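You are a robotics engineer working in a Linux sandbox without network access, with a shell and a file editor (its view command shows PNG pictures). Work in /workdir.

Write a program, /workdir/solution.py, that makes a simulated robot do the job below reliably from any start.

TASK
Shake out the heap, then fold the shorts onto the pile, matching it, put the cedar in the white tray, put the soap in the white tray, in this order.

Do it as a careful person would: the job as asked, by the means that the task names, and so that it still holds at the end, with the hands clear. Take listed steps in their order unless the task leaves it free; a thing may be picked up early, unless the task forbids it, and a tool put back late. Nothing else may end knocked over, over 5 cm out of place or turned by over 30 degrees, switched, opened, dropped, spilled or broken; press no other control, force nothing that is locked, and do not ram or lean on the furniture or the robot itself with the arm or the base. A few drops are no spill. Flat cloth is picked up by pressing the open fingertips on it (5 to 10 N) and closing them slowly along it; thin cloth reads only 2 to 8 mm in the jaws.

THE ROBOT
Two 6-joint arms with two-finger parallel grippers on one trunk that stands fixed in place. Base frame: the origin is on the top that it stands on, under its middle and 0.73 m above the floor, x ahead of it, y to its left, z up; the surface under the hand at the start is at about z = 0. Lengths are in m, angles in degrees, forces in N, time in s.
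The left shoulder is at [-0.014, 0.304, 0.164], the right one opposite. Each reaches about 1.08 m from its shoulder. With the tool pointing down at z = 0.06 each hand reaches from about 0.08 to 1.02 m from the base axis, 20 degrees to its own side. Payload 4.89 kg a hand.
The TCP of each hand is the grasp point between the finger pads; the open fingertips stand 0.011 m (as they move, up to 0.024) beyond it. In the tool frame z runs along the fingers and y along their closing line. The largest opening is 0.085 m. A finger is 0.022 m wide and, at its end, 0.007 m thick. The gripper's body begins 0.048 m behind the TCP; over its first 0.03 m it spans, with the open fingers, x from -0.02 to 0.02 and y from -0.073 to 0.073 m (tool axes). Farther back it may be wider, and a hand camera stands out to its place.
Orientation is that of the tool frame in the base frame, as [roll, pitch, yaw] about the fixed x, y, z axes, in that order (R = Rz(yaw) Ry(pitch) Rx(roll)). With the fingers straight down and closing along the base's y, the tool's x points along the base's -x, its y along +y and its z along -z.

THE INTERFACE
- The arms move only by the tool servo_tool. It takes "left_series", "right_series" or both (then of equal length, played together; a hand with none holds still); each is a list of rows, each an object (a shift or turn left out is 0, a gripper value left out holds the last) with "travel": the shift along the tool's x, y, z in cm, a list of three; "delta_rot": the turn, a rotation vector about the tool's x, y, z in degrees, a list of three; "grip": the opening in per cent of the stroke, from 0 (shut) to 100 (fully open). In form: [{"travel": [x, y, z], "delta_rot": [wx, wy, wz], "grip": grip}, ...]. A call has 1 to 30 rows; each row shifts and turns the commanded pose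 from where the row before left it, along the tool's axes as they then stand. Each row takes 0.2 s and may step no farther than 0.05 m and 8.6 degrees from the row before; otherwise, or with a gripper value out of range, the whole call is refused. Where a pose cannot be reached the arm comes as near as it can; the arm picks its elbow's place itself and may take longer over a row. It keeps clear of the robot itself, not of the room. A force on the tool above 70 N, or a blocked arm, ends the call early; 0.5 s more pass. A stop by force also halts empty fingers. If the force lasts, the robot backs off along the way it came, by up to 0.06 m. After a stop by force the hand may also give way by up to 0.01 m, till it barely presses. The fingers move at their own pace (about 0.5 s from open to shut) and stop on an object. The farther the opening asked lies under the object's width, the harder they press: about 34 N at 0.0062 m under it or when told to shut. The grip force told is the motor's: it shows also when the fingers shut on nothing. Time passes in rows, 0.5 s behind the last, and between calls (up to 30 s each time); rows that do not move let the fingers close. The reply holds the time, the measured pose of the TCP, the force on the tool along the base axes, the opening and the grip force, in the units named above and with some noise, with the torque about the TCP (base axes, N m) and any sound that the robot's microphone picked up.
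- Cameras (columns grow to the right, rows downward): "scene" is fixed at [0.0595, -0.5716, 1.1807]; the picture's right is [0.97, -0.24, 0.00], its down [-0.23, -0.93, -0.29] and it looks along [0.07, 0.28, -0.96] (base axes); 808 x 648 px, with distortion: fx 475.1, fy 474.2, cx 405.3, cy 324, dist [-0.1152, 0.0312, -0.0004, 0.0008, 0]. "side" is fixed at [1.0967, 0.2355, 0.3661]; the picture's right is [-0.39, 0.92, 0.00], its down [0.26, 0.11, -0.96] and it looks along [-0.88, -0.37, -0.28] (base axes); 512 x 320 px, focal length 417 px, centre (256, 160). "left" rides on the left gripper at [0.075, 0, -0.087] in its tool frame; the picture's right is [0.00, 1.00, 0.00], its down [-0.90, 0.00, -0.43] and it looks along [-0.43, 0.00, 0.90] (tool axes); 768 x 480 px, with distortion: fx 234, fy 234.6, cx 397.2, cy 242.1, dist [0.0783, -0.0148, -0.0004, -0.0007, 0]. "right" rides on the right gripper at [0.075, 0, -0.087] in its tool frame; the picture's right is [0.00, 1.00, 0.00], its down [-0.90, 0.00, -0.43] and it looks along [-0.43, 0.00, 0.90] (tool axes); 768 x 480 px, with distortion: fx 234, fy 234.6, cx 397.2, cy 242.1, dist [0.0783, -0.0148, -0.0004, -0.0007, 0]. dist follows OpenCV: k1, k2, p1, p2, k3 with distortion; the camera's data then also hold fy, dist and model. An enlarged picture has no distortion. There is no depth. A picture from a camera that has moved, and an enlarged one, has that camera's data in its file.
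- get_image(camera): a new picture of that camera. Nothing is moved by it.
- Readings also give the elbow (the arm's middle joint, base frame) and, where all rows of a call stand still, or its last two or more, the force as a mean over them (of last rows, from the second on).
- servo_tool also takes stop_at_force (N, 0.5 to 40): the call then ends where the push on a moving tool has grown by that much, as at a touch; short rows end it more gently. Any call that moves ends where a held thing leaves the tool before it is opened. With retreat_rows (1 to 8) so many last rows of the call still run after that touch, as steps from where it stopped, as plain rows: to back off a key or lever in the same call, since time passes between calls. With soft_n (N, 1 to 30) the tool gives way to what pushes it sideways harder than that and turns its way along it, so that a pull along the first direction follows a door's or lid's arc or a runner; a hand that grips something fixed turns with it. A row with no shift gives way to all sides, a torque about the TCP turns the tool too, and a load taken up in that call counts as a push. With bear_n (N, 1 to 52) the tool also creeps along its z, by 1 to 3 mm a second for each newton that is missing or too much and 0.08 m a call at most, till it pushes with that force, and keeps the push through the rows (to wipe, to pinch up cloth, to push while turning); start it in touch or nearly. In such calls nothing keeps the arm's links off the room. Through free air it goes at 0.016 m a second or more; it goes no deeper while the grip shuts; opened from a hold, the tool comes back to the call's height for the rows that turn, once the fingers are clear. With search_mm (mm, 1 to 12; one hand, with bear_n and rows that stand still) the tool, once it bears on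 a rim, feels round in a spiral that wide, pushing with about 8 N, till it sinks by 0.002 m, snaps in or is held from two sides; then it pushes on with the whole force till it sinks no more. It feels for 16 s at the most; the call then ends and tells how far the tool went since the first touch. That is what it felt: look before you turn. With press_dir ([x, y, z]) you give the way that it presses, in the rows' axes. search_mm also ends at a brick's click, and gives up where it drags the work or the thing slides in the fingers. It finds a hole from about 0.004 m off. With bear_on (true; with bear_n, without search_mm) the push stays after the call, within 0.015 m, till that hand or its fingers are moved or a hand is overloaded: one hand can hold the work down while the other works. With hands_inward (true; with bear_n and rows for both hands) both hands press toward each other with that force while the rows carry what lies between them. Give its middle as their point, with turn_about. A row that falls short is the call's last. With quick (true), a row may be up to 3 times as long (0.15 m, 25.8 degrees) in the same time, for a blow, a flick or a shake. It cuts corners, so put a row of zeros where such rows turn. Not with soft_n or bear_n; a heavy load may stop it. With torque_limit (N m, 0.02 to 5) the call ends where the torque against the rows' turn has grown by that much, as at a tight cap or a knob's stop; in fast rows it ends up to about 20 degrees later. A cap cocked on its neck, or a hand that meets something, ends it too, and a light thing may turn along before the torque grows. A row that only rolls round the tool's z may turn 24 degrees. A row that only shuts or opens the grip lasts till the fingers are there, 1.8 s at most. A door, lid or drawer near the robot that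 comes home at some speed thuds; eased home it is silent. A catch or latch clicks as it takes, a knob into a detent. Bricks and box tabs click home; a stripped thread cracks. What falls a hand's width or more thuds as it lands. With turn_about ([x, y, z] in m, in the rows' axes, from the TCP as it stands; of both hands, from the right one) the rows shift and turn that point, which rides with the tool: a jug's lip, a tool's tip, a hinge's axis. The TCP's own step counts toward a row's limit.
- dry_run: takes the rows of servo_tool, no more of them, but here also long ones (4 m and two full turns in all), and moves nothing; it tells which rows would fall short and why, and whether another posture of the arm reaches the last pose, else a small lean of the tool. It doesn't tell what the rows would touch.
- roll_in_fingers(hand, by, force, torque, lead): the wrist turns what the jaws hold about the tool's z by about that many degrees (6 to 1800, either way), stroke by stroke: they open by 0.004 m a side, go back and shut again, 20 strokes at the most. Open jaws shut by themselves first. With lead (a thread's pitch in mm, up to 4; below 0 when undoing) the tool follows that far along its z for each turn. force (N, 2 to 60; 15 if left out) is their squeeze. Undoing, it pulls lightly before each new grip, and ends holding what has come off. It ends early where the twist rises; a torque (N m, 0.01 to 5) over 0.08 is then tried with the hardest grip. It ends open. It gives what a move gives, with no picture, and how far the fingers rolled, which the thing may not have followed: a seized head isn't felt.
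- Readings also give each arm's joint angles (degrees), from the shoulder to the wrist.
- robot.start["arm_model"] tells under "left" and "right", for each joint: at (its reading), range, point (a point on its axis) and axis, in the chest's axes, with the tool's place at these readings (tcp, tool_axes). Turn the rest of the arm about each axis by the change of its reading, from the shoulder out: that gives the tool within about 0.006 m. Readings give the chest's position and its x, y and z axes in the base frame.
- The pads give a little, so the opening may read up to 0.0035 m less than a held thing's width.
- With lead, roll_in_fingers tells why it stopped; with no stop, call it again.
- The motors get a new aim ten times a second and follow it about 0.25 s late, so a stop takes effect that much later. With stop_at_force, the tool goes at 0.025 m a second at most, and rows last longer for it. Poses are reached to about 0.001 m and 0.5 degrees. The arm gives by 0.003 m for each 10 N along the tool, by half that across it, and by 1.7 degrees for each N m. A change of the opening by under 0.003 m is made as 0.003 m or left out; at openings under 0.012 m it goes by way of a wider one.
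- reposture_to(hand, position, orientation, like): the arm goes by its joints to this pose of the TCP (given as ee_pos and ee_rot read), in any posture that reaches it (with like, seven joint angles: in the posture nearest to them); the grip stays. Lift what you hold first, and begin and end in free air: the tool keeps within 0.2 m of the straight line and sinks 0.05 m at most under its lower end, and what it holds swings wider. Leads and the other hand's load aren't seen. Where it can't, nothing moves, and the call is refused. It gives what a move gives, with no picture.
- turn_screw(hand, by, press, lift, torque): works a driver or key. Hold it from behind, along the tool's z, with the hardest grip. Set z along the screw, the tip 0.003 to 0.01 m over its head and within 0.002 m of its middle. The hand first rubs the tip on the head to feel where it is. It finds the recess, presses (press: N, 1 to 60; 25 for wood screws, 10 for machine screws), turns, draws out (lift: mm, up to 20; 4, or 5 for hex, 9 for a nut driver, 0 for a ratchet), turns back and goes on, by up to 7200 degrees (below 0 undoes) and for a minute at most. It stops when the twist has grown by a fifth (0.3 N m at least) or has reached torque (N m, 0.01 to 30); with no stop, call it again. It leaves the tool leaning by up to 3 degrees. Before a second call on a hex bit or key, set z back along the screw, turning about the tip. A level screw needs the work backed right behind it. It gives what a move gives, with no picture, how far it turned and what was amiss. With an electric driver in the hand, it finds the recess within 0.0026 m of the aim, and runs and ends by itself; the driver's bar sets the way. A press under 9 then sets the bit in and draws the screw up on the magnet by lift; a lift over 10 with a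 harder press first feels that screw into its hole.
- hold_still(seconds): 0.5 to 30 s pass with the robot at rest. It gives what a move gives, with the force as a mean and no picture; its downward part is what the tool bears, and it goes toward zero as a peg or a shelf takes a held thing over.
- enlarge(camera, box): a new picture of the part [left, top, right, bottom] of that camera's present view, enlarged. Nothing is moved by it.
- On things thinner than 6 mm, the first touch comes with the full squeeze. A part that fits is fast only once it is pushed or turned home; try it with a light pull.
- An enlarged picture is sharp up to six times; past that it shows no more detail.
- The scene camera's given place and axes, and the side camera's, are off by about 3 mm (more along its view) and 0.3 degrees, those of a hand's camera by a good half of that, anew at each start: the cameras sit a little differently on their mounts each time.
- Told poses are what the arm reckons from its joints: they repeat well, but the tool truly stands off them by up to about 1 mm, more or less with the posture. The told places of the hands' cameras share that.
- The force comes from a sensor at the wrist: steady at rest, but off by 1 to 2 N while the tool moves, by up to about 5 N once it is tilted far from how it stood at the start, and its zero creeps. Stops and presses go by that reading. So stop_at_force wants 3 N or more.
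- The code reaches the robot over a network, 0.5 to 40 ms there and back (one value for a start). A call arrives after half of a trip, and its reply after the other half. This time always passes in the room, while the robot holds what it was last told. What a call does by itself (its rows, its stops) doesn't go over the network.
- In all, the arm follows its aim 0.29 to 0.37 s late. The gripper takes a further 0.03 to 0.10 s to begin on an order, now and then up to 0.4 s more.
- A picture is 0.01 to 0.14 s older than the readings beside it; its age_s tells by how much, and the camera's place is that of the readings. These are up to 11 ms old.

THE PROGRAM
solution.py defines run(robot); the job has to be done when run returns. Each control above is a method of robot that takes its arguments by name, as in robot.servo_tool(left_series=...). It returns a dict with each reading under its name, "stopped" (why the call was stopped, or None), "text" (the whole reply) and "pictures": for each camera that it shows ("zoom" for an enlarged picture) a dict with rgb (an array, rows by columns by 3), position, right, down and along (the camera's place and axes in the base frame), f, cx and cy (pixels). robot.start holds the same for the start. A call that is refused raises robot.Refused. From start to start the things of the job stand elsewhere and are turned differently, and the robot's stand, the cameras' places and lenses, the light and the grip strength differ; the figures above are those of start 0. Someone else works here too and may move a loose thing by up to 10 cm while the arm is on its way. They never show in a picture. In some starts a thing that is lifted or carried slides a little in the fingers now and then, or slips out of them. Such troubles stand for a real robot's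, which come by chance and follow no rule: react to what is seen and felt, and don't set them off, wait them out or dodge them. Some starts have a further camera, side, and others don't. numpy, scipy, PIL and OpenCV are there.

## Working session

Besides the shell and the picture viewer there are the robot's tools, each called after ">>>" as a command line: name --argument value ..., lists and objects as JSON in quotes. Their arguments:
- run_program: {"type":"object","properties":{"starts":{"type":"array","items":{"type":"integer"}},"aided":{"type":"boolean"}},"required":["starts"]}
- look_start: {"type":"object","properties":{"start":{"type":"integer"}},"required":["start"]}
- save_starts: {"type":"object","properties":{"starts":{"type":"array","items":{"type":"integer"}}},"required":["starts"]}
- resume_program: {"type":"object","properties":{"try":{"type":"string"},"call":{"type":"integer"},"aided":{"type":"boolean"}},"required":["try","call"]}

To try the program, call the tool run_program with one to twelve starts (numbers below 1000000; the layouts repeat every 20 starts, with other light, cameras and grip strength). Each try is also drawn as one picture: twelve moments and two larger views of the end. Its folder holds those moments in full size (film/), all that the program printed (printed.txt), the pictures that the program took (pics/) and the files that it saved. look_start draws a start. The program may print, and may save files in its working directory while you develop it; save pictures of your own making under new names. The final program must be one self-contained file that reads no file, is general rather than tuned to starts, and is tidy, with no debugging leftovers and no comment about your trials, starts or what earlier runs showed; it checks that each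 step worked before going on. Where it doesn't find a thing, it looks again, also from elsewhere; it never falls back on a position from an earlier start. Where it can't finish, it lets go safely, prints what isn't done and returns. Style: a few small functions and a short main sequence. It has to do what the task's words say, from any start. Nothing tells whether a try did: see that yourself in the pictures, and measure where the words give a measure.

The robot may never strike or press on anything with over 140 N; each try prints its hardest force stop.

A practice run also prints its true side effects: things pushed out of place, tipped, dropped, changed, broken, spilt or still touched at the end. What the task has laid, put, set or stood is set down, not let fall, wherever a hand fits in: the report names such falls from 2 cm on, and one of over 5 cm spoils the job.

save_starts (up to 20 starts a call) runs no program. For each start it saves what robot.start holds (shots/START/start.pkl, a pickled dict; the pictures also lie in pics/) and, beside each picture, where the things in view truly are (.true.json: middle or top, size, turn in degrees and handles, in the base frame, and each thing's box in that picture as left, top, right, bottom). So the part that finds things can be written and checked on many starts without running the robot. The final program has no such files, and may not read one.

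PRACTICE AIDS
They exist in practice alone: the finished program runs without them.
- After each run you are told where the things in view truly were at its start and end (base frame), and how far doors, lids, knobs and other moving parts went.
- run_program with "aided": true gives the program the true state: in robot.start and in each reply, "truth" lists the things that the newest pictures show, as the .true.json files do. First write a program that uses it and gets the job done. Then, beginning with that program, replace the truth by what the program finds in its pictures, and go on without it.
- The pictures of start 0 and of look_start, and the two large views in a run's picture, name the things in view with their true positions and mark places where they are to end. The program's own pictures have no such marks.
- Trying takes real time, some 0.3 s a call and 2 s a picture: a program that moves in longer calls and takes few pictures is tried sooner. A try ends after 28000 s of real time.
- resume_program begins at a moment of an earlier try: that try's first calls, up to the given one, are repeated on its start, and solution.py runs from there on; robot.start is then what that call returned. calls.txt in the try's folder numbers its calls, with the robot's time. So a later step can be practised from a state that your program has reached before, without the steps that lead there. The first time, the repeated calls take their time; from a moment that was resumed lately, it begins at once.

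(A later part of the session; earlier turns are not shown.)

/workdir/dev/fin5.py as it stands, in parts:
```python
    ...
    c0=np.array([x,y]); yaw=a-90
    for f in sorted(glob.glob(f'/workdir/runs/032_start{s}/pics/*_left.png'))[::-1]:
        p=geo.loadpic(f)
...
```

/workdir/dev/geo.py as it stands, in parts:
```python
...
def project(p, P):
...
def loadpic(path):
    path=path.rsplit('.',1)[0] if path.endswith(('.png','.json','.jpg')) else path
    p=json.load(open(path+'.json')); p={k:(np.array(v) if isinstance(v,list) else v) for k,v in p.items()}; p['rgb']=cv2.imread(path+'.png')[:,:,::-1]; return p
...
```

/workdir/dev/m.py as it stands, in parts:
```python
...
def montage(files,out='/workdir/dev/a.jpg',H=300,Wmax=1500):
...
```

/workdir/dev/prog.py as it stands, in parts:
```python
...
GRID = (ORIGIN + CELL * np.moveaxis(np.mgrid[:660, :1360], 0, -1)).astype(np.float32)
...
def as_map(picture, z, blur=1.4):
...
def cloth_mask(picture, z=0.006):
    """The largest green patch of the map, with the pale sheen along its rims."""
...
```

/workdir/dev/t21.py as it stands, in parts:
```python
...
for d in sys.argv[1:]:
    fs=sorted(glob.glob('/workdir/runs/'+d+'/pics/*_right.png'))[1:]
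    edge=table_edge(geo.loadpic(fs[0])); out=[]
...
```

```bash
cd /workdir; wc solution.py; cat solution.py | head -420
```

```text
  592  3696 28649 solution.py
"""Shake out the shorts, fold them onto the pile, then put the cedar and the soap in the tray."""
from contextlib import suppress
from itertools import product

import cv2
import numpy as np
from scipy.spatial.transform import Rotation

HANDS = ("left", "right")
DOWN = Rotation.from_euler("xyz", [180, 0, 180], degrees=True)
BASE = {"left": np.array([0.06, 0.42]), "right": np.array([0.06, -0.42])}
LANE = -0.40  # y of the middle of the free table, where both hands can work
FREE_Y = -0.09  # the pile and the small things stand to the left of this
REST = {"left": (0.45, 0.22, 0.30, -45, 0, 0), "right": (0.58, LANE, 0.33, 0, -30, 0)}
ASIDE = {"left": (0.45, 0.30, 0.30, -45, 0, 0), "right": (0.45, -0.70, 0.30, -60, -25, 0)}
HEM_SPAN = 0.56  # how far apart the hands hold two opposite corners
PINCH_Z = 0.026  # TCP height at which half-open fingertips are just over flat cloth

# Half of the flat shorts: x from the waist toward the hems, y out from the centre seam.
HALF = np.array([(0, 0), (0, 0.187), (0.04, 0.187), (0.13, 0.229), (0.22, 0.255), (0.45, 0.303),
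                 (0.465, 0.045), (0.31, 0.017), (0.288, 0)])
FLAT = np.r_[HALF, HALF[::-1] * [1, -1]]
# A folded pair about its middle: x from the waistband toward the cross fold, y to the left.
FOLDED = np.array([(-0.133, -0.156), (0.133, -0.156), (0.136, 0.117), (-0.061, 0.130), (-0.061, 0.054),
                   (-0.091, 0.036), (-0.133, 0.036)])
FOLDED_EDGES = np.array([(-0.135, -0.157), (0.138, 0.154)])  # with the hems' outer corners


class Trouble(Exception):
    """A step did not work."""


# ---------------------------------------------------------------- moving
# A pose is (x, y, z, yaw, tilt, roll). With all angles 0 the fingers point down and close
# along y; tilt swings their tips toward the heading yaw, roll swings them to its left.

def rotation(pose):
    return Rotation.from_euler("ZYX", [pose[3], -pose[4], pose[5]], degrees=True) * DOWN


def unit(degrees):
    return np.array([np.cos(np.radians(degrees)), np.sin(np.radians(degrees))])


def heading(vector):
    return np.degrees(np.arctan2(vector[1], vector[0]))


def turned(points, degrees):
    return np.asarray(points) @ [unit(degrees), unit(degrees + 90)]


def raised(pose, by):
    return np.add(pose, [0, 0, by, 0, 0, 0])


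def pose_over(hand, spot, z=PINCH_Z):
    """A pose of a hand over a spot, its wrist leaning away from the arm's own base."""
    reach = spot - BASE[hand]
    return (*spot, z, heading(reach), np.interp(np.linalg.norm(reach), [0.2, 0.45], [-35, 0]), 0)


class Arms:
    def __init__(self, robot):
        self.robot, self.now = robot, robot.start

    def pose(self, hand):
        turn = Rotation.from_euler("xyz", self.now[hand + "_ee_rot"], degrees=True) * DOWN.inv()
        return np.r_[self.now[hand + "_ee_pos"], turn.as_euler("ZYX", degrees=True) * [1, -1, 1]]

    def width(self, hand):
        return self.now[hand + "_width"]

    def holds_cloth(self, hand):
        return 0.0012 < self.width(hand) < 0.03

    def picture(self, hand):
        return self.robot.get_image(camera=hand)["pictures"][hand]

    def play(self, rows, **options):
        try:
            self.now = self.robot.servo_tool(**{hand + "_series": r for hand, r in rows.items()}, **options)
        except self.robot.Refused as refusal:
            raise Trouble(refusal)
        if self.now["stopped"] and "stop_at_force" not in options:
            raise Trouble(self.now["stopped"])

    def move(self, step=0.045, grip=None, **ways):
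        """Take each named hand through its list of poses, the hands keeping in step."""
        ways = {hand: np.array([self.pose(hand), *way], float) for hand, way in ways.items()}
        rows = {hand: [] for hand in ways}
        for legs in zip(*[zip(way, way[1:]) for way in ways.values()]):
            changes = [abs(b - a) for a, b in legs]
            count = 1 + int(max(max(np.linalg.norm(c[:3]) / step, np.hypot(c[3] + c[5], c[4]) / 8) for c in changes))
            for hand, (a, b) in zip(ways, legs):
                poses = np.linspace(a, b, count + 1)
                rows[hand] += [{"travel": list(100 * rotation(p).inv().apply((q - p)[:3])),
                                "delta_rot": list((rotation(p).inv() * rotation(q)).as_rotvec(degrees=True))}
                               for p, q in zip(poses, poses[1:])]
        for hand in ways if grip is not None else ():
            rows[hand][0]["grip"] = grip
        for first in range(0, max(map(len, rows.values())), 30):
            self.play({hand: r[first:first + 30] for hand, r in rows.items()})
        for hand, way in ways.items():
            if np.linalg.norm((self.pose(hand) - way[-1])[:3]) > 0.02:
                raise Trouble(f"the {hand} hand did not get there")

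    def carry(self, step=0.04, **ways):
        self.move(step, **ways)
        self.check_hold(ways)

    def check_hold(self, hands):
        for hand in hands:
            if self.width(hand) < 0.0012:
                raise Trouble(f"the {hand} hand holds nothing")

    def touch_down(self, hand, depth):
        """Lower a hand until it meets something; gives the height it got to."""
        step = rotation(self.pose(hand)).inv().apply([0, 0, -10 * depth])
        self.play({hand: [{"travel": list(step)}] * 10}, stop_at_force=4)
        return self.pose(hand)[2]

    def grip(self, hands, opening):
        self.play({hand: [{"grip": opening}] for hand in hands})

    def pinch(self, hands, opening=65):
        """Press the open fingertips on the cloth and close them along it."""
        rows = [{"grip": opening * part} for part in (1, 1, 1, 2 / 3, 1 / 3, 0)]
        self.play({hand: rows for hand in hands}, bear_n=7)
        self.check_hold(hands)

    def shake(self, hands, stroke, times):
        along = {hand: 100 * rotation(self.pose(hand)).inv().apply([0, 0, stroke]) for hand in hands}
        self.play({hand: [{"travel": list(along[hand] * s)} for s in (1, 0, -1, 0) * times]
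                   for hand in hands}, quick=True)
        self.check_hold(hands)

    def let_go(self, hands, opening=45):
        self.grip(hands, opening)
        self.move(**{hand: [raised(self.pose(hand), 0.07)] for hand in hands})


# ---------------------------------------------------------------- seeing
# A map is a picture redrawn as the level plane at some height: rows run along x, columns along y.

CELL = 0.001
ORIGIN = np.array([0.0, -0.86])
GRID = (ORIGIN + CELL * np.moveaxis(np.mgrid[:660, :1360], 0, -1)).astype(np.float32)


def cells(points):
    return np.int32(np.round((points - ORIGIN) / CELL))


def as_map(picture, z, blur=1.4):
    rays = np.dstack([GRID, np.full(GRID.shape[:2], z)]) - picture["position"]
    depth = np.maximum(rays @ picture["along"], 1e-6)
    x, y = rays @ picture["right"] / depth, rays @ picture["down"] / depth
    k1, k2, p1, p2, k3 = picture.get("dist", [0] * 5)
    r2 = x * x + y * y
    gain = 1 + r2 * (k1 + r2 * (k2 + r2 * k3))
    u = picture["f"] * (x * gain + 2 * p1 * x * y + p2 * (r2 + 2 * x * x)) + picture["cx"]
    v = picture.get("fy", picture["f"]) * (y * gain + p1 * (r2 + 2 * y * y) + 2 * p2 * x * y) + picture["cy"]
    image = cv2.remap(np.float32(picture["rgb"]), np.float32(np.where(r2 < 4, u, -9)), np.float32(v), cv2.INTER_LINEAR)
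    return cv2.GaussianBlur(image, (0, 0), blur)


def disc(radius):
    return cv2.getStructuringElement(cv2.MORPH_ELLIPSE, (2 * round(radius / CELL) + 1,) * 2)


def cloth_mask(picture, z=0.006):
    """The largest green patch of the map, with the pale sheen along its rims."""
    r, g, b = cv2.split(as_map(picture, z))
    green = cv2.morphologyEx(np.uint8((g - r > 0.04 * g + 2) & (g - b > 0.025 * g + 2)), cv2.MORPH_OPEN, disc(0.004))
    pale = (g - r > -0.04 * g) & (g - b > -0.02 * g) & (g > 60)
    mask = cv2.morphologyEx(green | cv2.dilate(green, disc(0.012)) & pale, cv2.MORPH_CLOSE, disc(0.004))
    outlines = cv2.findContours(mask, cv2.RETR_EXTERNAL, cv2.CHAIN_APPROX_NONE)[0]
    outline = max(outlines, key=cv2.contourArea, default=None)
    if outline is None or cv2.contourArea(outline) * CELL ** 2 < 0.002:
        raise Trouble("the shorts are not in view")
    return cv2.drawContours(np.zeros_like(mask), [outline], 0, 1, cv2.FILLED)


def look_at_table(arms):
    arms.move(grip=100, **{hand: [REST[hand]] for hand in HANDS})
    return arms.picture("right")


def look_at_pile(arms, y=0.13):
    arms.move(left=[(0.36, y, 0.34, 0, -12, 0)], grip=100)
    return arms.picture("left")


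def find_shorts(arms):
    with suppress(Trouble):
        picture = look_at_table(arms)
        return picture, cloth_mask(picture)
    picture = look_at_pile(arms)
    return picture, cloth_mask(picture)


def table_edge(picture):
    """The x of the table's front edge: the sharpest darkening across the free table."""
    band = abs(GRID[0, :, 1] - LANE) < 0.28
    profile = np.median(as_map(picture, 0)[:, band, 1], axis=1)
    drop = np.where(abs(GRID[4:, 0, 0] - 0.56) < 0.06, profile[:-4] - profile[4:], 0)
    return GRID[drop.argmax() + 2, 0, 0]


def tip_of(cloth, direction):
    """A spot just inside the cloth's farthest point in that direction, and that point."""
    points = GRID[cv2.morphologyEx(cloth, cv2.MORPH_OPEN, disc(0.004)) > 0]
    if len(points) == 0:
        raise Trouble("no tip of the shorts is in view")
    tip = points[np.argmax(points @ unit(direction))]
    return points[np.linalg.norm(points - tip, axis=1) < 0.035].mean(0), tip


def waist_corners(cloth, edge):
    """Where to pinch the two waist corners, if the waistband lies straight along the far side."""
    left, right = tip_of(cloth, 40)[1], tip_of(cloth, -40)[1]
    length, yaw = np.linalg.norm(left - right), heading(left - right) - 90
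    beyond = ((GRID[cloth > 0] - right) @ unit(yaw)).max()
    filled = cloth[tuple(cells(np.linspace(right, left, 30)[2:-2] - 0.025 * unit(yaw)).T)].all()
    if 0.32 < length < 0.41 and abs(yaw) < 25 and beyond < 0.032 and filled and 0.40 < left[0] < edge + 0.02:
        return left - turned((0.022, 0.014), yaw), right - turned((0.022, -0.014), yaw)


def hem_corners(cloth, edge):
    """Where to pinch the two outer hem corners, if the shorts were drawn out along their diagonal.

    One leg then points away from the robot on the side of the waist corner that was held.
    """
    far, left, right = (tip_of(cloth, direction)[0] for direction in (0, 125, -125))
    if 0.45 < far[0] < edge - 0.01 and abs(far[1] - LANE) > 0.1 and max(left[0], right[0]) < 0.18 and left[1] < FREE_Y:
        return (far, right) if far[1] > LANE else (left, far)


def misfit(cloth, outline, edge=np.inf):
    """The thickness of the largest piece by which the cloth on the table differs from an outline."""
    model = cv2.fillPoly(np.zeros_like(cloth), [cells(outline)[:, ::-1].copy()], 1)
    return 2 * CELL * cv2.distanceTransform((cloth ^ model) & (GRID[..., 0] < edge - 0.02), cv2.DIST_L2, 3).max()


def lies_as(shape, cloth, edge, near, yaw):
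    """The waist end and the heading of the centre seam, if the shorts lie FLAT or as a HALF about there."""
    stations, share, expected = np.arange(0.06, 0.25, 0.02), 0.5 if shape is FLAT else 0, yaw
    for _ in range(3):
        u, v = turned(GRID[cloth > 0], -yaw).T
        start = np.percentile(u, 0.5)
        slices = [v[abs(u - start - station) < CELL] for station in stations]
        if min(map(len, slices)) == 0:
            return None
        slope, offset = np.polyfit(stations, [s.min() + share * np.ptp(s) for s in slices], 1)
        waist, yaw = turned((start, offset), yaw), yaw + heading((1, slope))
    if (np.linalg.norm(waist - near) < 0.06 and abs(yaw - expected) < 15
            and misfit(cloth, waist + turned(shape, yaw), edge) < 0.045):
        return waist, yaw


def corner_shortfall(cloth, waist, yaw):
    """How far the halved shorts stop short of their outer waist corner; they do where it is curled or tucked under."""
    return ((waist + turned(HALF[1], yaw) - GRID[cloth > 0]) @ unit(yaw + 150)).min()


def pile_pose(picture):
    """The middle and heading of the top of the pile: where its outline best follows the picture's edges."""
    slopes = np.gradient(as_map(picture, 0.034), axis=(0, 1))
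    corner, rows, columns = np.array([0.19, -0.03]), 160, 310
    fits = []
    for yaw in range(-20, 21):
        score, outline = np.zeros((rows, columns), np.float32), corner + turned(FOLDED, yaw)
        for a, b in zip(outline, np.roll(outline, 1, axis=0)):
            nx, ny = np.float32(unit(heading(b - a) + 90))
            sharpness = np.sqrt(cv2.transform(abs(nx * slopes[0] + ny * slopes[1]), np.ones((1, 3))))
            for row, column in cells(np.linspace(a, b, 2 + int(np.linalg.norm(b - a) / 0.008))):
                score += sharpness[row:row + rows, column:column + columns]
        fits.append((score.max() / np.median(score), yaw, np.unravel_index(score.argmax(), score.shape)))
    contrast, yaw, cell = max(fits)
    if contrast > 1.8:
        return corner + CELL * np.array(cell), yaw


THINGS = {  # its width and length; the heights of its foot and top; two tones in which it stands out
    "cedar": ((0.030, 0.036), (0.012, 0.032),
              lambda r, g, b: [255 * (r - g) / np.maximum(r - b, 90), 2 * (r - g) + 20]),
    "soap": ((0.034, 0.044), (0.012, 0.028),
             lambda r, g, b: [2 * (b - g) + 170, np.minimum(b, 255 + 4 * (b - g))]),
    "tray": ((0.068, 0.120), (0.016, 0.026),
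             lambda r, g, b: np.minimum(b - r, [2 * (b - g), -3 * abs(b - g)]) + 200),
}


def footprint(picture, name, near=(0.47, 0.12), within=0.33):
    """The middle of a thing and the heading of its sides nearest to x, or None if it is not in view.

    Maps at its foot and its top overlap in its footprint, which keeps its size over many thresholds.
    """
    size, heights, tones_of = THINGS[name]
    tones = np.min([tones_of(*cv2.split(as_map(picture, z))) for z in heights], axis=0)
    fits = []
    for tone, level in product(tones, range(60, 255, 2)):
        mask = cv2.morphologyEx(np.uint8(tone > level), cv2.MORPH_OPEN, disc(0.001))
        for outline in cv2.findContours(mask, cv2.RETR_LIST, cv2.CHAIN_APPROX_SIMPLE)[0]:
            (column, row), sides, angle = cv2.minAreaRect(outline)
            spot = ORIGIN + CELL * np.array([row, column])
            if (-cv2.contourArea(outline, oriented=True) > 0.6 * np.prod(sides)
                    and np.allclose(np.sort(sides) * CELL, size, rtol=0.05, atol=0.008)
                    and spot[0] < 0.57 and np.linalg.norm(spot - near) < within):
                fits.append([*spot, (45 - angle) % 90 - 45])
    fits = np.reshape(fits, (-1, 3))
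    same = max((fits[np.linalg.norm(fits[:, :2] - fit[:2], axis=1) < 0.008] for fit in fits), key=len, default=[])
    if len(same) >= 7:
        return np.median(same[:, :2], axis=0), np.median(same[:, 2])


# ---------------------------------------------------------------- shaking out

def pinch_at(arms, **poses):
    arms.move(grip=65, **{hand: [raised(pose, 0.07), pose] for hand, pose in poses.items()})
    arms.pinch(list(poses))


def grab_heap(arms, cloth, edge):
    """Take the middle of the heap with the right hand."""
    in_reach = (np.linalg.norm(GRID - BASE["right"], axis=-1) > 0.2) & (GRID[..., 0] < edge - 0.02)
    depth = cv2.distanceTransform(cloth, cv2.DIST_L2, 3) * in_reach
    if not depth.any():
        raise Trouble("the shorts are out of reach")
    pose = pose_over("right", GRID[np.unravel_index(depth.argmax(), depth.shape)], 0.08)
    arms.move(left=[ASIDE["left"]] * 2, right=[raised(pose, 0.07), pose], grip=100)
    arms.grip(["right"], 0)
    if arms.width("right") < 0.002:
        arms.grip(["right"], 80)
        arms.touch_down("right", 0.07)
        arms.pinch(["right"], 80)


def shake_in_right_hand(arms):
    pose = arms.pose("right")
    lift = [raised(pose, 0.34), (0.33, -0.2, 0.46, 0, -10, 0)] if pose[1] > -0.1 else [raised(pose, 0.1)]
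    arms.carry(right=[*lift, (0.45, -0.30, 0.42, -70, -40, 0), (0.42, -0.20, 0.68, -90, -70, 0)])
    arms.shake(["right"], 0.07, 2)


def lay_trailing(arms):
    """Put the hanging cloth down drawn out along the table, with its lowest tip to the left."""
    way = [(0.42, -0.24, 0.62, -90, -65, 0), (0.42, -0.38, 0.38, -90, -45, 0), (0.41, -0.65, 0.07, -90, -25, 0)]
    arms.move(0.04, left=[REST["left"]] * 3, right=way)
    arms.let_go(["right"])


def catch_tip(arms, edge):
    """Draw the hanging cloth out along the table; if it is at its full length, pinch its tip with the left hand."""
    arms.move(0.04, left=[REST["left"], (0.42, -0.22, 0.22, -80, 15, 0)],
              right=[(0.42, -0.50, 0.48, -90, -50, 0), (0.42, -0.87, 0.22, -90, -35, 0)])
    arms.check_hold(["right"])
    spot, tip = tip_of(cloth_mask(arms.picture("left")) & (GRID[..., 0] < edge - 0.01), 90)
    length = np.linalg.norm(np.r_[tip, 0] - arms.pose("right")[:3])
    if length > 0.54 and np.linalg.norm(spot - BASE["right"]) > 0.27:
        pinch_at(arms, left=(*spot, PINCH_Z, -120, 25, 0))
        return min(length, HEM_SPAN)


def spread(arms, span, end, edge):
    """Shake what both hands hold, hang it over the table's front edge and draw it back flat to x = end."""
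    def carry(step, *stations):
        arms.carry(step, left=[(x, LANE + span / 2, z, tilt / 3 - 90, tilt, 0) for x, z, tilt, _ in stations],
                   right=[(x, LANE - span / 2, z, -90, tilt, 0) for x, z, _, tilt in stations])

    carry(0.045, (0.48, 0.50, 45, 0))
    arms.shake(HANDS, 0.06, 3)
    carry(0.04, (edge + 0.07, 0.49, 50, 15), (edge + 0.06, 0.25, 30, -10), (edge + 0.03, 0.06, 15, -15))
    carry(0.03, (edge - 0.02, 0.04, 10, -15), (end, 0.035, 10, -35))
    arms.let_go(HANDS)
    arms.move(left=[(0.30, 0.0, 0.22, -70, 10, 0)], right=[(0.40, -0.66, 0.22, -60, -25, 0)])


# ---------------------------------------------------------------- folding

def halve(arms, waist, yaw, edge):
    """Lift the flat shorts by the centre seam, so that the halves hang together, and draw them onto the table."""
    first = max(0.036, 0.192 - waist[0])
    near, far = [(*waist + along * unit(yaw), PINCH_Z, yaw, -35, 0) for along in (first, 0.272)]
    arms.move(grip=65, left=[(0.27, -0.15, 0.14, 0, -33, 0), raised(near, 0.04), near],
              right=[(0.55, -0.42, 0.14, 0, -33, 0), raised(far, 0.04) + [0.02, 0, 0, 0, 0, 0], far])
    arms.pinch(HANDS)
    arms.carry(0.035,
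               left=[(0.285, -0.36, 0.095, 0, -30, 0), (0.365, -0.29, 0.18, -25, -12, 0),
                     (0.43, -0.275, 0.325, -55, 15, 0), (0.46, -0.30, 0.575, -75, 50, 0)],
               right=[(0.50, -0.405, 0.07, 0, -38, 0), (0.525, -0.43, 0.125, -25, -35, 0),
                      (0.53, -0.44, 0.22, -55, -30, 0), (0.48, -0.40, 0.38, -90, -35, 0)])
    arms.shake(HANDS, 0.05, 2)
    out = edge + 0.045
    arms.carry(0.035, left=[(out, -0.28, 0.52, -75, 57, 0), (out, -0.21, 0.11, -75, 30, 0)],
               right=[(out, -0.44, 0.372, -90, -30, 0), (out, -0.425, 0.055, -90, -30, 0)])
    arms.carry(0.028,
               left=[(edge - 0.04, -0.24, 0.05, -70, 27, 0), (edge - 0.13, -0.285, 0.045, -62, 27, 0),
                     (0.22, -0.2, 0.043, -75, 27, 0)],
               right=[(edge + 0.04, -0.445, 0.04, -75, -25, 0), (edge, -0.465, 0.035, -62, -25, 0),
                      (0.325, -0.396, 0.035, -62, -25, 0)])
    arms.grip(HANDS, 45)
    arms.move(left=[(0.22, -0.15, 0.13, -75, 27, 0)], right=[(0.37, -0.45, 0.11, -62, -25, 0)])


def fold_onto_pile(arms, waist, yaw, pile, pile_yaw):
    """Lift the halved shorts by the line of the cross fold and lay them on the pile, legs underneath."""
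    right, left = waist + turned([(0.241, 0.03), (0.253, 0.241)], yaw)
    span, line = np.linalg.norm(left - right) - 0.002, heading(left - right)
    arms.move(grip=75, left=[(0.53, -0.15, 0.15, line, -15, 0), *[(*left, z, line, -15, 0) for z in (0.08, 0.032)]],
              right=[(*right, z, line, 0, 0) for z in (0.15, 0.08, 0.032)])
    arms.pinch(HANDS, 75)

    def carry(step, *stations):
        arms.carry(step, right=[(x, y, z, line, max(0, tilt / 2), roll) for x, y, z, line, tilt, roll in stations],
                   left=[(*(x, y) + span * unit(line), z, line, tilt, roll) for x, y, z, line, tilt, roll in stations])

    def over_pile(along, z, tilt, roll):
        return *pile + turned((along, -0.130), pile_yaw), z, pile_yaw + line - yaw + 1.5, tilt, roll
```

```bash
cd /workdir/dev; sed -i "s|sorted(glob.glob(f'/workdir/runs/032_start{s}/pics/\*_left.png'))|sorted(glob.glob(f'/workdir/runs/032_start{s}/pics/*_left.png'),key=lambda f:int(os.path.basename(f).split('_')[0]))|" fin5.py; grep -n sorted fin5.py; python fin5.py; grep -n "imwrite\|save" m.py; sed -n 420,600p ../solution.py
```

```text
19:    for f in sorted(glob.glob(f'/workdir/runs/032_start{s}/pics/*_left.png'),key=lambda f:int(os.path.basename(f).split('_')[0]))[::-1]:
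416 u [-0.134  0.14 ] v [-0.158  0.169] size err [-0.003  0.01 ] edge err 0.011 out 0.011 true pts out 0.006 neck [-0.134 -0.12 ]
417 u [-0.133  0.135] v [-0.147  0.164] size err [-0.01  -0.006] edge err 0.011 out 0.005 true pts out -0.001 neck [-0.138 -0.131]
418 u [-0.144  0.137] v [-0.151  0.156] size err [ 0.003 -0.01 ] edge err 0.007 out 0.005 true pts out 0.006 neck [-0.145 -0.117]
419 u [-0.136  0.131] v [-0.155  0.162] size err [-0.011  0.001] edge err 0.008 out 0.004 true pts out 0.004 neck [-0.135 -0.138]
420 u [-0.127  0.144] v [-0.154  0.163] size err [-0.007 -0.   ] edge err 0.012 out 0.005 true pts out 0.004 neck [-0.133 -0.136]
425 u [-0.133  0.138] v [-0.154  0.165] size err [-0.007  0.002] edge err 0.006 out 0.006 true pts out -0.001 neck [-0.135 -0.133]
430 u [-0.145  0.134] v [-0.152  0.169] size err [0.002 0.003] edge err 0.01 out 0.01 true pts out 0.009 neck [-0.143 -0.125]
435 u [-0.131  0.137] v [-0.165  0.149] size err [-0.01  -0.003] edge err 0.01 out 0.007 true pts out -0.003 neck [-0.136 -0.135]
433 u [-0.132  0.144] v [-0.156  0.16 ] size err [-0.003 -0.001] edge err 0.007 out 0.005 true pts out -0.002 neck [-0.137 -0.137]
428 u [-0.127  0.137] v [-0.171  0.145] size err [-0.014 -0.001] edge err 0.013 out 0.012 true pts out -0.012 neck [-0.127 -0.14 ]
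422 u [-0.142  0.136] v [-0.166  0.14 ] size err [ 0.001 -0.011] edge err 0.019 out 0.008 true pts out -0.001 neck [-0.138 -0.113]
429 u [-0.118  0.143] v [-0.157  0.146] size err [-0.017 -0.014] edge err 0.021 out 0.004 true pts out -0.008 neck [-0.124 -0.143]
13:    cv2.imwrite(out,np.vstack([np.pad(x,((0,0),(0,W-x.shape[1]),(0,0))) for x in r]),[1,88])
        return *pile + turned((along, -0.130), pile_yaw), z, pile_yaw + line - yaw + 1.5, tilt, roll

    lean = np.interp(pile[1], [0.08, 0.19], [5, 30])
    carry(0.04, (0.365, -0.39, 0.2, 30, -15, 0), (0.38, -0.33, 0.32, 45, -15, 0))
    arms.shake(HANDS, 0.06, 2)
    carry(0.04, (0.36, -0.2, 0.33, 75, 5, 10), over_pile(-0.01, 0.33, lean, 30))
    carry(0.025, over_pile(-0.115, 0.30, lean, 45))
    arms.robot.hold_still(seconds=0.6)
    carry(0.025, over_pile(-0.048, 0.212, lean, 40), over_pile(0.042, 0.142, 5, 35), over_pile(0.122, 0.078, 5, 30))
    arms.grip(HANDS, 45)
    arms.move(0.03, **{hand: [arms.pose(hand) + [0.035, 0, 0.06, 0, 0, 0]] for hand in HANDS})
    arms.move(left=[REST["left"]], right=[(0.46, -0.25, 0.25, 45, -10, 0)])


def pat_down(arms, pile, pile_yaw):
    """Press the outer seam and the waistband flat with light touches."""
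    spots = [(0.05, 0.075), (-0.03, 0.045), (-0.108, 0.022), (-0.108, -0.03), (-0.108, -0.12)]
    for spot in pile + turned(spots, pile_yaw):
        pose = pose_over("left", spot, 0.10)
        arms.move(left=[raised(pose, 0.03), pose], grip=25)
        arms.touch_down("left", 0.045)
        arms.move(left=[raised(pose, 0.03)])


def matches_pile(arms, pile, pile_yaw, tolerance):
    """Whether the shorts on the pile have the edges, the size and the outline of those under them."""
    cloth = cloth_mask(look_at_pile(arms, pile[1]), 0.055)
    errors = np.percentile(turned(GRID[cloth > 0] - pile, -pile_yaw), [0.05, 99.95], axis=0) - FOLDED_EDGES
    edges, size = abs(errors).max(), abs(errors[1] - errors[0]).max()
    outline = misfit(cloth, pile + turned(FOLDED, pile_yaw))
    print(f"On the pile: edges off by {edges:.3f} m, size by {size:.3f} m, outline by {outline:.3f} m.")
    return max(edges, size - 0.003, outline - 0.025) < tolerance


def find_pile(arms):
    for y in (0.13, 0.05, 0.22):
        if pose := pile_pose(look_at_pile(arms, y)):
            return pose
    raise Trouble("the pile is not in view")


def clear_hands(arms):
    """After a mishap: bring any cloth that hangs from a hand down on the free table, and take both hands aside."""
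    poses = {hand: arms.pose(hand) for hand in HANDS}
    aloft = [hand for hand in HANDS if poses[hand][2] > 0.06 or poses[hand][0] > 0.58]
    holders = [hand for hand in aloft if arms.holds_cloth(hand)][-1:]
    free = [hand for hand in HANDS if hand not in holders]
    arms.grip(free, 65)
    x, _, z = np.minimum(*poses.values())[:3]
    arms.move(**{hand: [poses[hand] + [0.06 * (x < 0.34), 0, max(0, 0.12 - z), 0, 0, 0]] for hand in HANDS})
    arms.move(**{hand: [ASIDE[hand]] for hand in free})
    for hand in holders:
        high, low = (55, 20) if hand == "left" else (-55, -25)
        arms.move(**{hand: [(0.46, np.clip(poses[hand][1], -0.5, 0), 0.6, -80, high, 0),
                            (0.40, -0.3, 0.55, -80, high, 0), (0.38, -0.42, 0.07, -80, low, 0)]})
        arms.let_go([hand])
        arms.move(**{hand: [ASIDE[hand]]})


def advance(arms, stage, edge, tolerance):
    """Look at how the shorts lie after that stage, take them one stage further and name it."""
    picture, cloth = find_shorts(arms)
    free = cloth & (GRID[..., 0] < edge - 0.02) & (GRID[..., 1] < FREE_Y)
    if stage == "heap" or free.sum() < 0.6 * cloth.sum():
        grab_heap(arms, cloth_mask(picture, 0.06), edge)
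        shake_in_right_hand(arms)
        lay_trailing(arms)
        return "trail"
    if (half := lies_as(HALF, cloth, edge, (0.19, -0.21), -62)) and corner_shortfall(cloth, *half) < tolerance - 0.005:
        pile = find_pile(arms)
        fold_onto_pile(arms, *half, *pile)
        pat_down(arms, *pile)
        return "folded" if matches_pile(arms, *pile, tolerance) else "heap"
    if flat := lies_as(FLAT, cloth, edge, (0.16, LANE), 0):
        halve(arms, *flat, edge)
        return "trail"
    if stage in ("diagonal", "hems") and (corners := waist_corners(cloth, edge)):
        pinch_at(arms, left=(*corners[0], PINCH_Z, -90, 10, 0), right=(*corners[1], PINCH_Z, -90, -15, 0))
        spread(arms, np.linalg.norm(corners[0] - corners[1]) - 0.003, 0.187, edge)
        return "spread"
    if stage == "diagonal" and (corners := hem_corners(cloth, edge)):
        pinch_at(arms, left=(*corners[0], PINCH_Z, -90, 10, 0), right=pose_over("right", corners[1]))
        spread(arms, HEM_SPAN, 0.115, edge)
        return "hems"
    pinch_at(arms, right=pose_over("right", tip_of(free, 90 if stage == "trail" else 0)[0]))
    shake_in_right_hand(arms)
    if span := catch_tip(arms, edge):
        spread(arms, span, 0.115, edge)
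        return "diagonal"
    lay_trailing(arms)
    return "trail"


def fold_shorts(arms):
    """Go through the stages until the shorts lie neatly on the pile.

    A poor fold is shaken out and made again; after many rounds the tolerance widens toward the task's limit.
    """
    stage, edge, mishaps = "heap", table_edge(look_at_table(arms)), 0
    for tolerance in np.interp(range(90), [35, 90], [0.015, 0.024]):
        try:
            stage, mishaps = advance(arms, stage, edge, tolerance), 0
        except Trouble as trouble:
            print(f"Trying again ({trouble}).")
            mishaps += 1
            if mishaps > 1:
                stage = "trail" if stage == "heap" else "heap"
            with suppress(Trouble):
                clear_hands(arms)
        if stage == "folded":
            return
    raise Trouble("they would not come to lie neatly")


# ---------------------------------------------------------------- cedar and soap

def find(arms, *names):
    """The footprints of the named things, looking from further places until all have been seen."""
    found = dict.fromkeys(names)
    for x, y, z in (0.52, 0.12, 0.24), (0.53, 0.0, 0.14), (0.53, 0.23, 0.14), (0.42, -0.08, 0.24), (0.42, 0.28, 0.24):
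        arms.move(left=[(x, y, z, 0, -15, 0)], grip=100)
        picture = arms.picture("left")
        found = {name: found[name] or footprint(picture, name) for name in names}
        if all(found.values()):
            return found.values()
    raise Trouble("not in view: " + ", ".join(name for name in names if not found[name]))


def pick(arms, name, spot, yaw, twist):
    """Grip a small thing low down with the left hand, after a last look from just above it."""
    opening = (THINGS[name][0][1] + 0.014) / 0.00085
    for _ in range(3):
        arms.move(left=[(*spot, 0.095, yaw, 0, 0)], grip=opening)
        aim, (spot, yaw) = spot, footprint(arms.picture("left"), name, spot, 0.12) or (spot, yaw)
        if np.linalg.norm(spot - aim) < 0.01:
            break
    arms.move(left=[(*spot, 0.075, yaw + twist, 0, 0)])
    if arms.touch_down("left", 0.062) > 0.038:
        raise Trouble(f"the fingers did not get round the {name}")
    arms.move(left=[raised(arms.pose("left"), 0.011)])
    arms.grip(["left"], 0)
    if arms.width("left") < 0.012:
        raise Trouble(f"the fingers missed the {name}")


def put_in_tray(arms, name, side):
    """Set a thing down in the tray's left (side 1) or right (side -1) half, and look that it is there."""
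    for attempt in range(7):
        (spot, yaw), (tray, tray_yaw) = find(arms, name, "tray")
        if all(abs(turned(spot - tray, -tray_yaw)) < [0.02, 0.045]):
            return
        try:
            pick(arms, name, spot, yaw, -90 if attempt % 3 == 2 else 0)
            over = raised(arms.pose("left"), 0.048)
            arms.carry(left=[over, (*tray + turned((0, 0.024 * side), tray_yaw), over[2], tray_yaw, 0, 0)])
            arms.touch_down("left", 0.06)
        except Trouble as trouble:
            print(f"Trying again ({trouble}).")
        arms.let_go(["left"], min(100, (arms.width("left") + 0.008) / 0.00085))
    raise Trouble("it would not stay in the tray")


def run(robot):
    arms = Arms(robot)
    steps = [("shaking out the shorts and folding them onto the pile", fold_shorts),
             ("putting the cedar in the tray", lambda arms: put_in_tray(arms, "cedar", 1)),
             ("putting the soap in the tray", lambda arms: put_in_tray(arms, "soap", -1))]
    for number, (_, step) in enumerate(steps):
        try:
            step(arms)
        except Trouble as trouble:
            print(f"Stopped ({trouble}). Not done:", "; ".join(name for name, _ in steps[number:]))
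            return
```

```bash
cd /workdir; ls runs/032_start435 runs/032_start435/film; tail -25 runs/032_start435/printed.txt
```

```text
runs/032_start435:
calls.txt
film
film.png
pics
printed.txt
solution.py

runs/032_start435/film:
00_0s.png
01_56s.png
02_112s.png
03_246s.png
04_376s.png
05_586s.png
06_815s.png
07_1012s.png
08_1251s.png
09_1727s.png
10_2131s.png
11_2586s.png
On the pile: edges off by 0.005 m, size by 0.003 m, outline by 0.042 m.
On the pile: edges off by 0.020 m, size by 0.018 m, outline by 0.027 m.
On the pile: edges off by 0.031 m, size by 0.010 m, outline by 0.032 m.
Trying again (stopped in row 28 (right hand): the held thing left the tool; the commanded pose is now the measured one).
On the pile: edges off by 0.019 m, size by 0.002 m, outline by 0.049 m.
On the pile: edges off by 0.103 m, size by 0.086 m, outline by 0.096 m.
On the pile: edges off by 0.007 m, size by 0.005 m, outline by 0.044 m.
```

```bash
cd /workdir/dev; sed -n 1,14p m.py; ls -t /tmp/*.jpg /workdir/dev/*.jpg 2>/dev/null | head -3
```

```text
#!/usr/bin/env python3
"""m.py RUN [-h H] [from [to]] | files"""
import sys,cv2,numpy as np,os,glob
def montage(files,out='/workdir/dev/a.jpg',H=300,Wmax=1500):
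    rows=[[]]
    for f in files:
        x=cv2.imread(f) if isinstance(f,str) else f
        x=cv2.resize(x,(int(x.shape[1]*H/x.shape[0]),H),interpolation=cv2.INTER_AREA)
        if isinstance(f,str): cv2.putText(x,os.path.basename(f)[:-4],(4,16),0,0.55,(0,255,255),2)
        if sum(i.shape[1] for i in rows[-1])+x.shape[1]>Wmax and rows[-1]: rows.append([])
        rows[-1].append(x)
    r=[np.hstack(a) for a in rows]; W=max(x.shape[1] for x in r)
    cv2.imwrite(out,np.vstack([np.pad(x,((0,0),(0,W-x.shape[1]),(0,0))) for x in r]),[1,88])
def rundir(n): return sorted(glob.glob('/workdir/runs/%03d_*'%int(n)))[0]
/workdir/dev/a.jpg
/workdir/dev/b.jpg
/workdir/dev/m3.jpg
```

View /workdir/runs/032_start435/film.png

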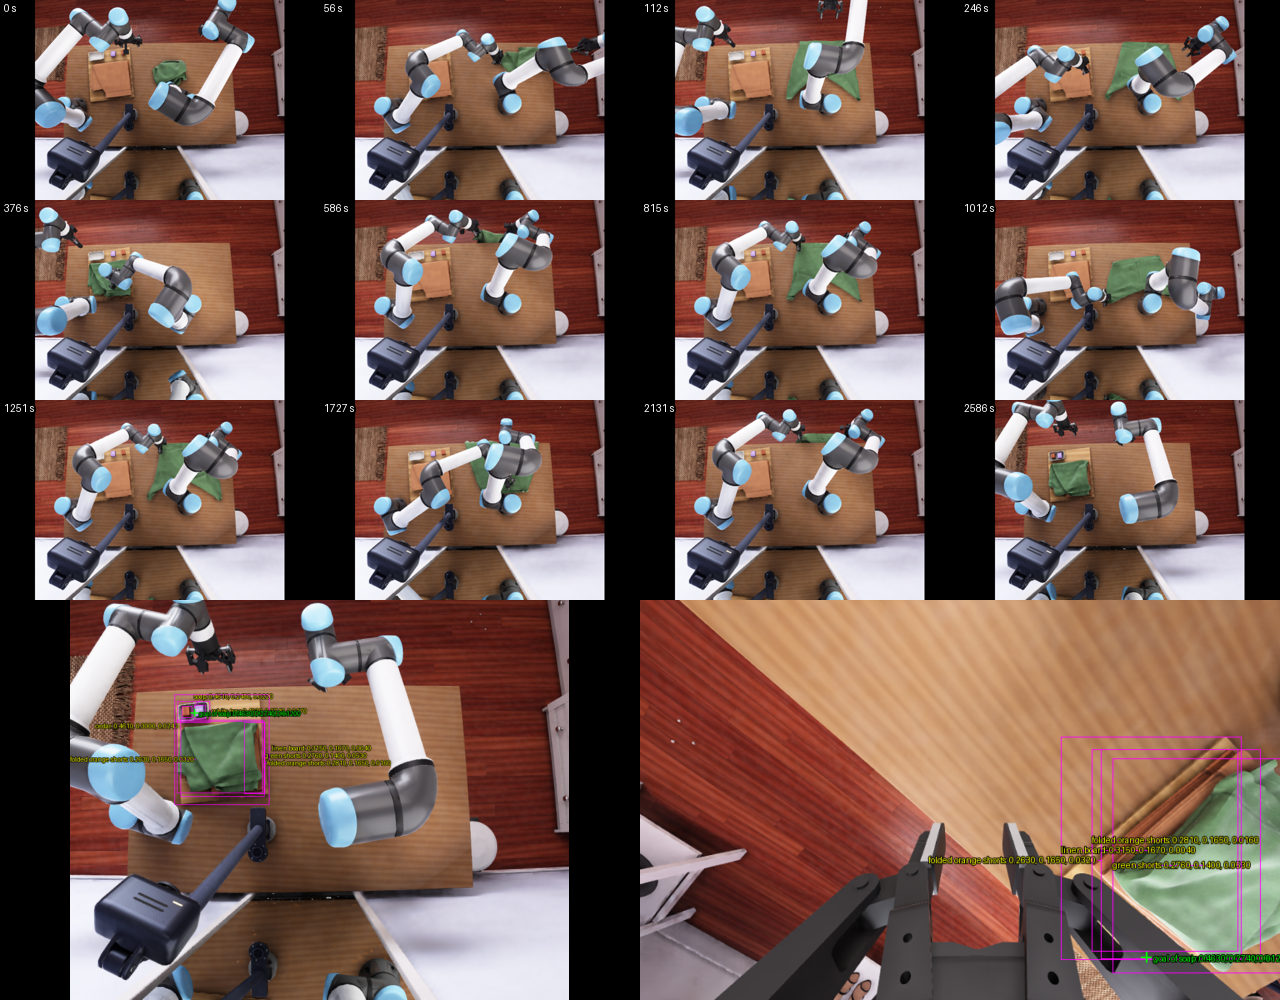

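View /workdir/dev/a.jpg

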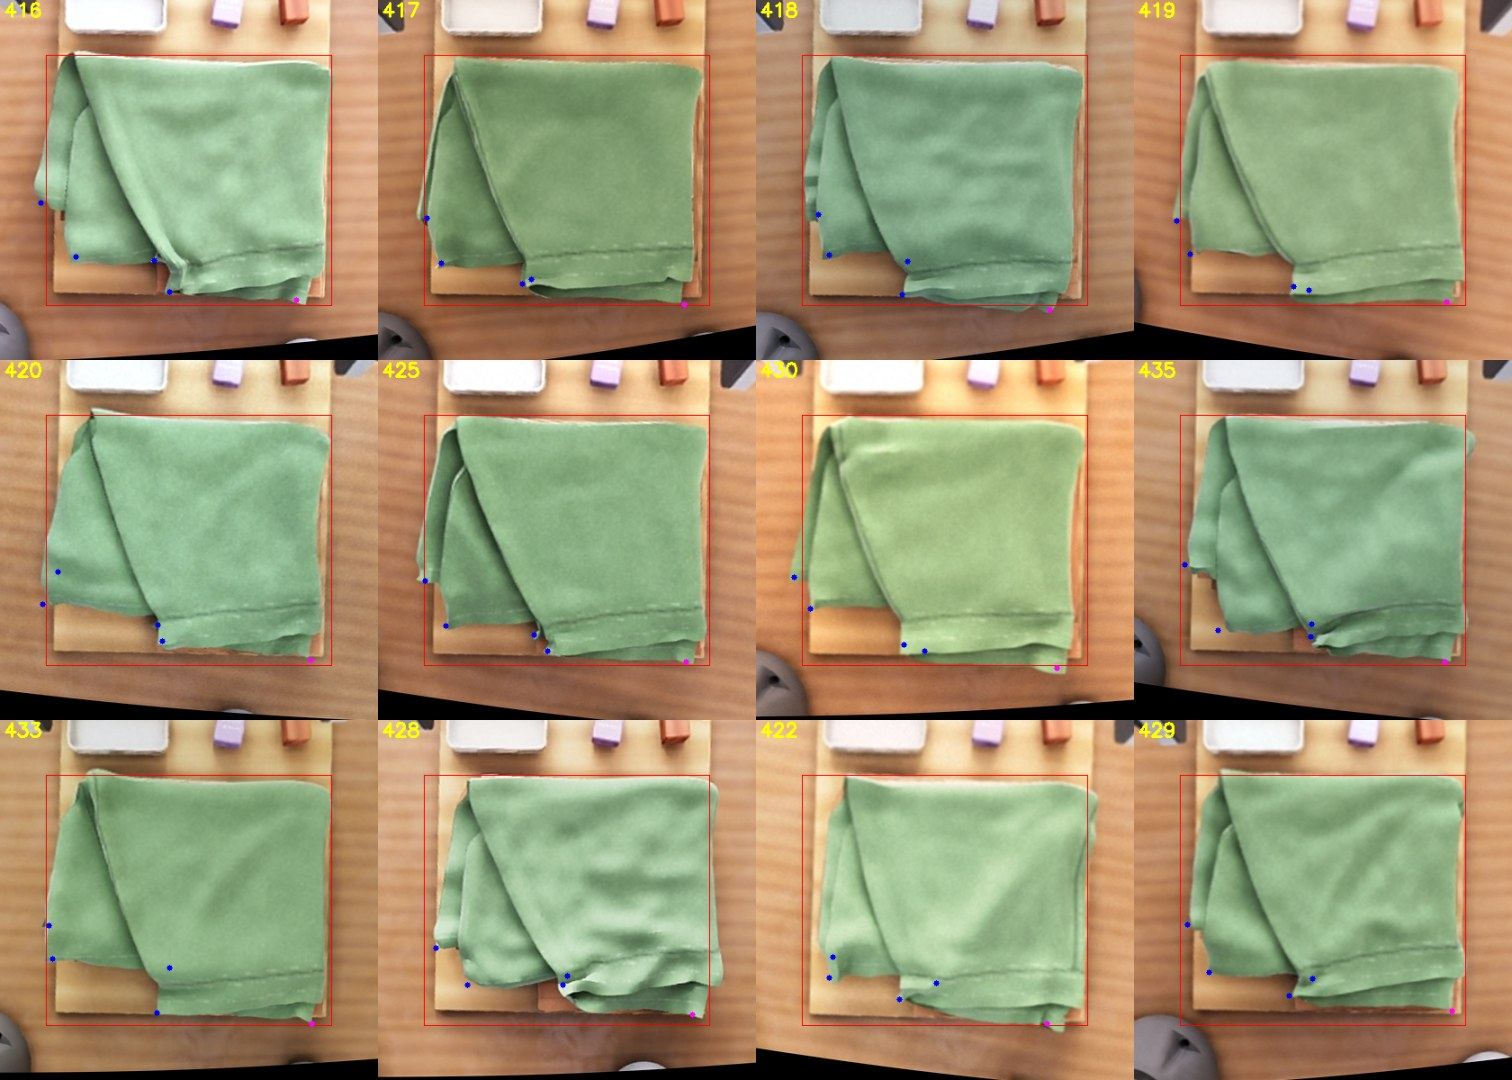

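```bash
cd /workdir/dev; for s in 416 417 418 419 420 425 430 435 433 428 422 429; do echo "$s: $(grep 'On the pile' ../runs/032_start$s/printed.txt | tail -1)  $(ls ../runs/032_start$s/film | tail -1)"; done; cat ../runs/032_start428/printed.txt; ls ../runs/032_start428/pics | grep png | sort -n | tail -22; tail -75 ../runs/032_start428/calls.txt | cut -c1-150; cat fin.py | head -30
```

```text
416: On the pile: edges off by 0.013 m, size by 0.016 m, outline by 0.042 m.  11_2123s.png
417: On the pile: edges off by 0.007 m, size by 0.005 m, outline by 0.034 m.  11_221s.png
418: On the pile: edges off by 0.006 m, size by 0.008 m, outline by 0.031 m.  11_424s.png
419: On the pile: edges off by 0.007 m, size by 0.007 m, outline by 0.032 m.  11_319s.png
420: On the pile: edges off by 0.007 m, size by 0.006 m, outline by 0.032 m.  11_1367s.png
425: On the pile: edges off by 0.010 m, size by 0.008 m, outline by 0.036 m.  11_277s.png
430: On the pile: edges off by 0.014 m, size by 0.009 m, outline by 0.039 m.  11_280s.png
435: On the pile: edges off by 0.007 m, size by 0.005 m, outline by 0.044 m.  11_2586s.png
433: On the pile: edges off by 0.007 m, size by 0.005 m, outline by 0.034 m.  11_237s.png
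428: On the pile: edges off by 0.012 m, size by 0.009 m, outline by 0.036 m.  11_1570s.png
422: On the pile: edges off by 0.012 m, size by 0.008 m, outline by 0.021 m.  11_584s.png
429: On the pile: edges off by 0.013 m, size by 0.008 m, outline by 0.024 m.  11_930s.png
On the pile: edges off by 0.018 m, size by 0.015 m, outline by 0.021 m.
On the pile: edges off by 0.048 m, size by 0.040 m, outline by 0.050 m.
On the pile: edges off by 0.012 m, size by 0.009 m, outline by 0.036 m.
465_right.png
471_left.png
483_right.png
494_right.png
506_right.png
516_right.png
518_left.png
547_left.png
549_right.png
559_right.png
566_left.png
577_right.png
588_right.png
599_right.png
601_left.png
630_left.png
632_left.png
634_left.png
644_left.png
646_left.png
648_left.png
658_left.png
521 1429.0 s servo_tool
522 1432.7 s servo_tool
523 1433.8 s servo_tool
524 1434.9 s servo_tool
525 1437.1 s servo_tool
526 1439.4 s servo_tool
527 1439.5 s get_image
528 1443.9 s servo_tool
529 1447.0 s servo_tool
530 1452.1 s servo_tool
531 1454.4 s servo_tool
532 1458.5 s servo_tool
533 1462.6 s servo_tool
534 1463.9 s servo_tool
535 1465.2 s servo_tool
536 1468.1 s servo_tool
537 1468.1 s get_image
538 1470.1 s servo_tool
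539 1470.1 s get_image
540 1474.6 s servo_tool
541 1482.7 s servo_tool
542 1485.2 s servo_tool
543 1487.5 s servo_tool
544 1490.5 s servo_tool
545 1492.2 s servo_tool
546 1493.4 s hold_still
547 1497.1 s servo_tool
548 1498.6 s servo_tool
549 1499.9 s servo_tool
550 1504.8 s servo_tool
551 1506.7 s servo_tool
552 1508.9 s servo_tool
553 1510.0 s servo_tool
554 1511.3 s servo_tool
555 1513.5 s servo_tool
556 1514.6 s servo_tool
557 1515.9 s servo_tool
558 1518.3 s servo_tool
559 1519.4 s servo_tool
560 1520.8 s servo_tool
561 1523.0 s servo_tool
562 1524.1 s servo_tool
563 1525.6 s servo_tool
564 1528.1 s servo_tool
565 1529.2 s servo_tool
566 1531.9 s servo_tool
567 1531.9 s get_image
568 1533.7 s servo_tool
569 1533.7 s get_image
570 1536.1 s servo_tool
571 1536.1 s get_image
572 1537.2 s servo_tool
573 1540.2 s servo_tool
574 1541.0 s servo_tool
575 1542.8 s servo_tool
576 1545.1 s servo_tool
577 1547.9 s servo_tool
578 1549.0 s servo_tool
579 1550.1 s servo_tool
580 1551.7 s servo_tool
581 1551.7 s get_image
582 1553.1 s servo_tool
583 1553.1 s get_image
584 1555.1 s servo_tool
585 1555.2 s get_image
586 1556.4 s servo_tool
587 1559.4 s servo_tool
588 1560.3 s servo_tool
589 1561.6 s servo_tool
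590 1563.3 s servo_tool
591 1566.0 s servo_tool
592 1567.1 s servo_tool
593 1568.2 s servo_tool
594 1569.7 s servo_tool
595 1569.8 s get_image
"""fin.py RUNDIR...: final fold in the pile's frame"""
import sys,glob,json,numpy as np,cv2,geo,m,re
def R(a): a=np.radians(a); return np.array([[np.cos(a),np.sin(a)],[-np.sin(a),np.cos(a)]])
def view(p,c,yaw,z,res=0.001):
    us=np.arange(0.2,-0.2,-res); vs=np.arange(0.21,-0.21,-res); U,V=np.meshgrid(us,vs,indexing='ij')
    P=np.stack([U,V],-1)@R(yaw)+c; uv=geo.project(p,np.dstack([P,U*0+z])).astype(np.float32)
    im=cv2.remap(np.ascontiguousarray(p['rgb'][:,:,::-1]),uv[...,0],uv[...,1],cv2.INTER_CUBIC)
    px=lambda u,v:(int((0.21-v)/res),int((0.2-u)/res))
    cv2.rectangle(im,px(0.139,0.1585),px(-0.139,-0.1585),(0,0,255),1); return im,px
if __name__=='__main__':
  ims=[]
  for d in sys.argv[1:]:
    d='/workdir/runs/'+d
    calls=[l for l in open(d+'/log.txt') if l.startswith('#') and 'get_i' in l]
    pics=[f for f in sorted(glob.glob(d+'/pics/*.png')) if '/000_' not in f]
    for c,f in zip(calls,pics):
        if 'matches_pile' not in c and not('find_pile' in c and not ims): continue
        T=json.load(open(d+'/truth_%03d.json'%int(c.split()[0][1:])))
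        pile=[x for g in sorted(glob.glob(d+'/truth_*.json')) for x in json.load(open(g)) if x['name'].startswith('folded') and x['centre'][2]>0.025][-1]
        cen,yaw=np.array(pile['centre'][:2]),pile['yaw']-90
        im,px=view(geo.loadpic(f),cen,yaw,0.055 if 'matches' in c else 0.036)
        if 'matches' in c:
            g=[x for x in T if 'green' in x['name']][0]; loc=lambda P:((np.array(P)[...,:2]-cen)@R(yaw).T)
            print(d[-11:],'corners',loc(g['corners']).round(3).tolist(),'own',loc(g['own_corners']).round(3).tolist(),'neck',loc(g['neck']).round(3),'top',g['top_z'],'open',g['lies_open'])
            for q in loc(g['corners']): cv2.circle(im,px(*q),3,(255,0,0),-1)
        cv2.putText(im,d[-11:],(4,14),0,0.5,(0,255,255),1); ims.append(im)
  m.montage(ims,H=350)
```

```bash
cd /workdir/dev; cat > close.py <<'EOF'
import cv2,numpy as np,glob,os,geo,m,fin
from prog import *
R='/workdir/runs/032_start%d/pics/'
def last(s,pat): return sorted(glob.glob(R%s+pat),key=lambda f:int(os.path.basename(f).split('_')[0]))
ims=[]
for s in (428,435,429):
    # halved shorts before the last fold, final fold from above
    p=geo.loadpic(last(s,'*_right.png')[-1])
    im=np.uint8(as_map(p,0.006,0.5))[::-1,::-1,::-1][60:660,480:1120].copy(); cv2.putText(im,str(s),(4,24),0,0.9,(0,255,255),2); ims.append(im)
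    for f in last(s,'*_left.png')[::-1]:
        q=geo.loadpic(f)
        if q['position'][2]>0.38 and q['position'][1]>0 and q['position'][0]<0.36: break
    c=cloth_mask(q,0.055); c0=GRID[c>0].mean(0)
    uv=geo.project(q,np.array([[[c0[0]-0.1,c0[1],0.055]]]))[0,0].astype(int)
    ims.append(q['rgb'][max(0,uv[1]-80):uv[1]+60,uv[0]-120:uv[0]+120,::-1].copy())
m.montage(ims,H=400,Wmax=1200)
EOF
python close.py; ls ../runs/032_start428/pics | grep side; ls ../runs/032_start435/pics | grep side
```

```text
000_side.json
000_side.png
000_side.json
000_side.png
```

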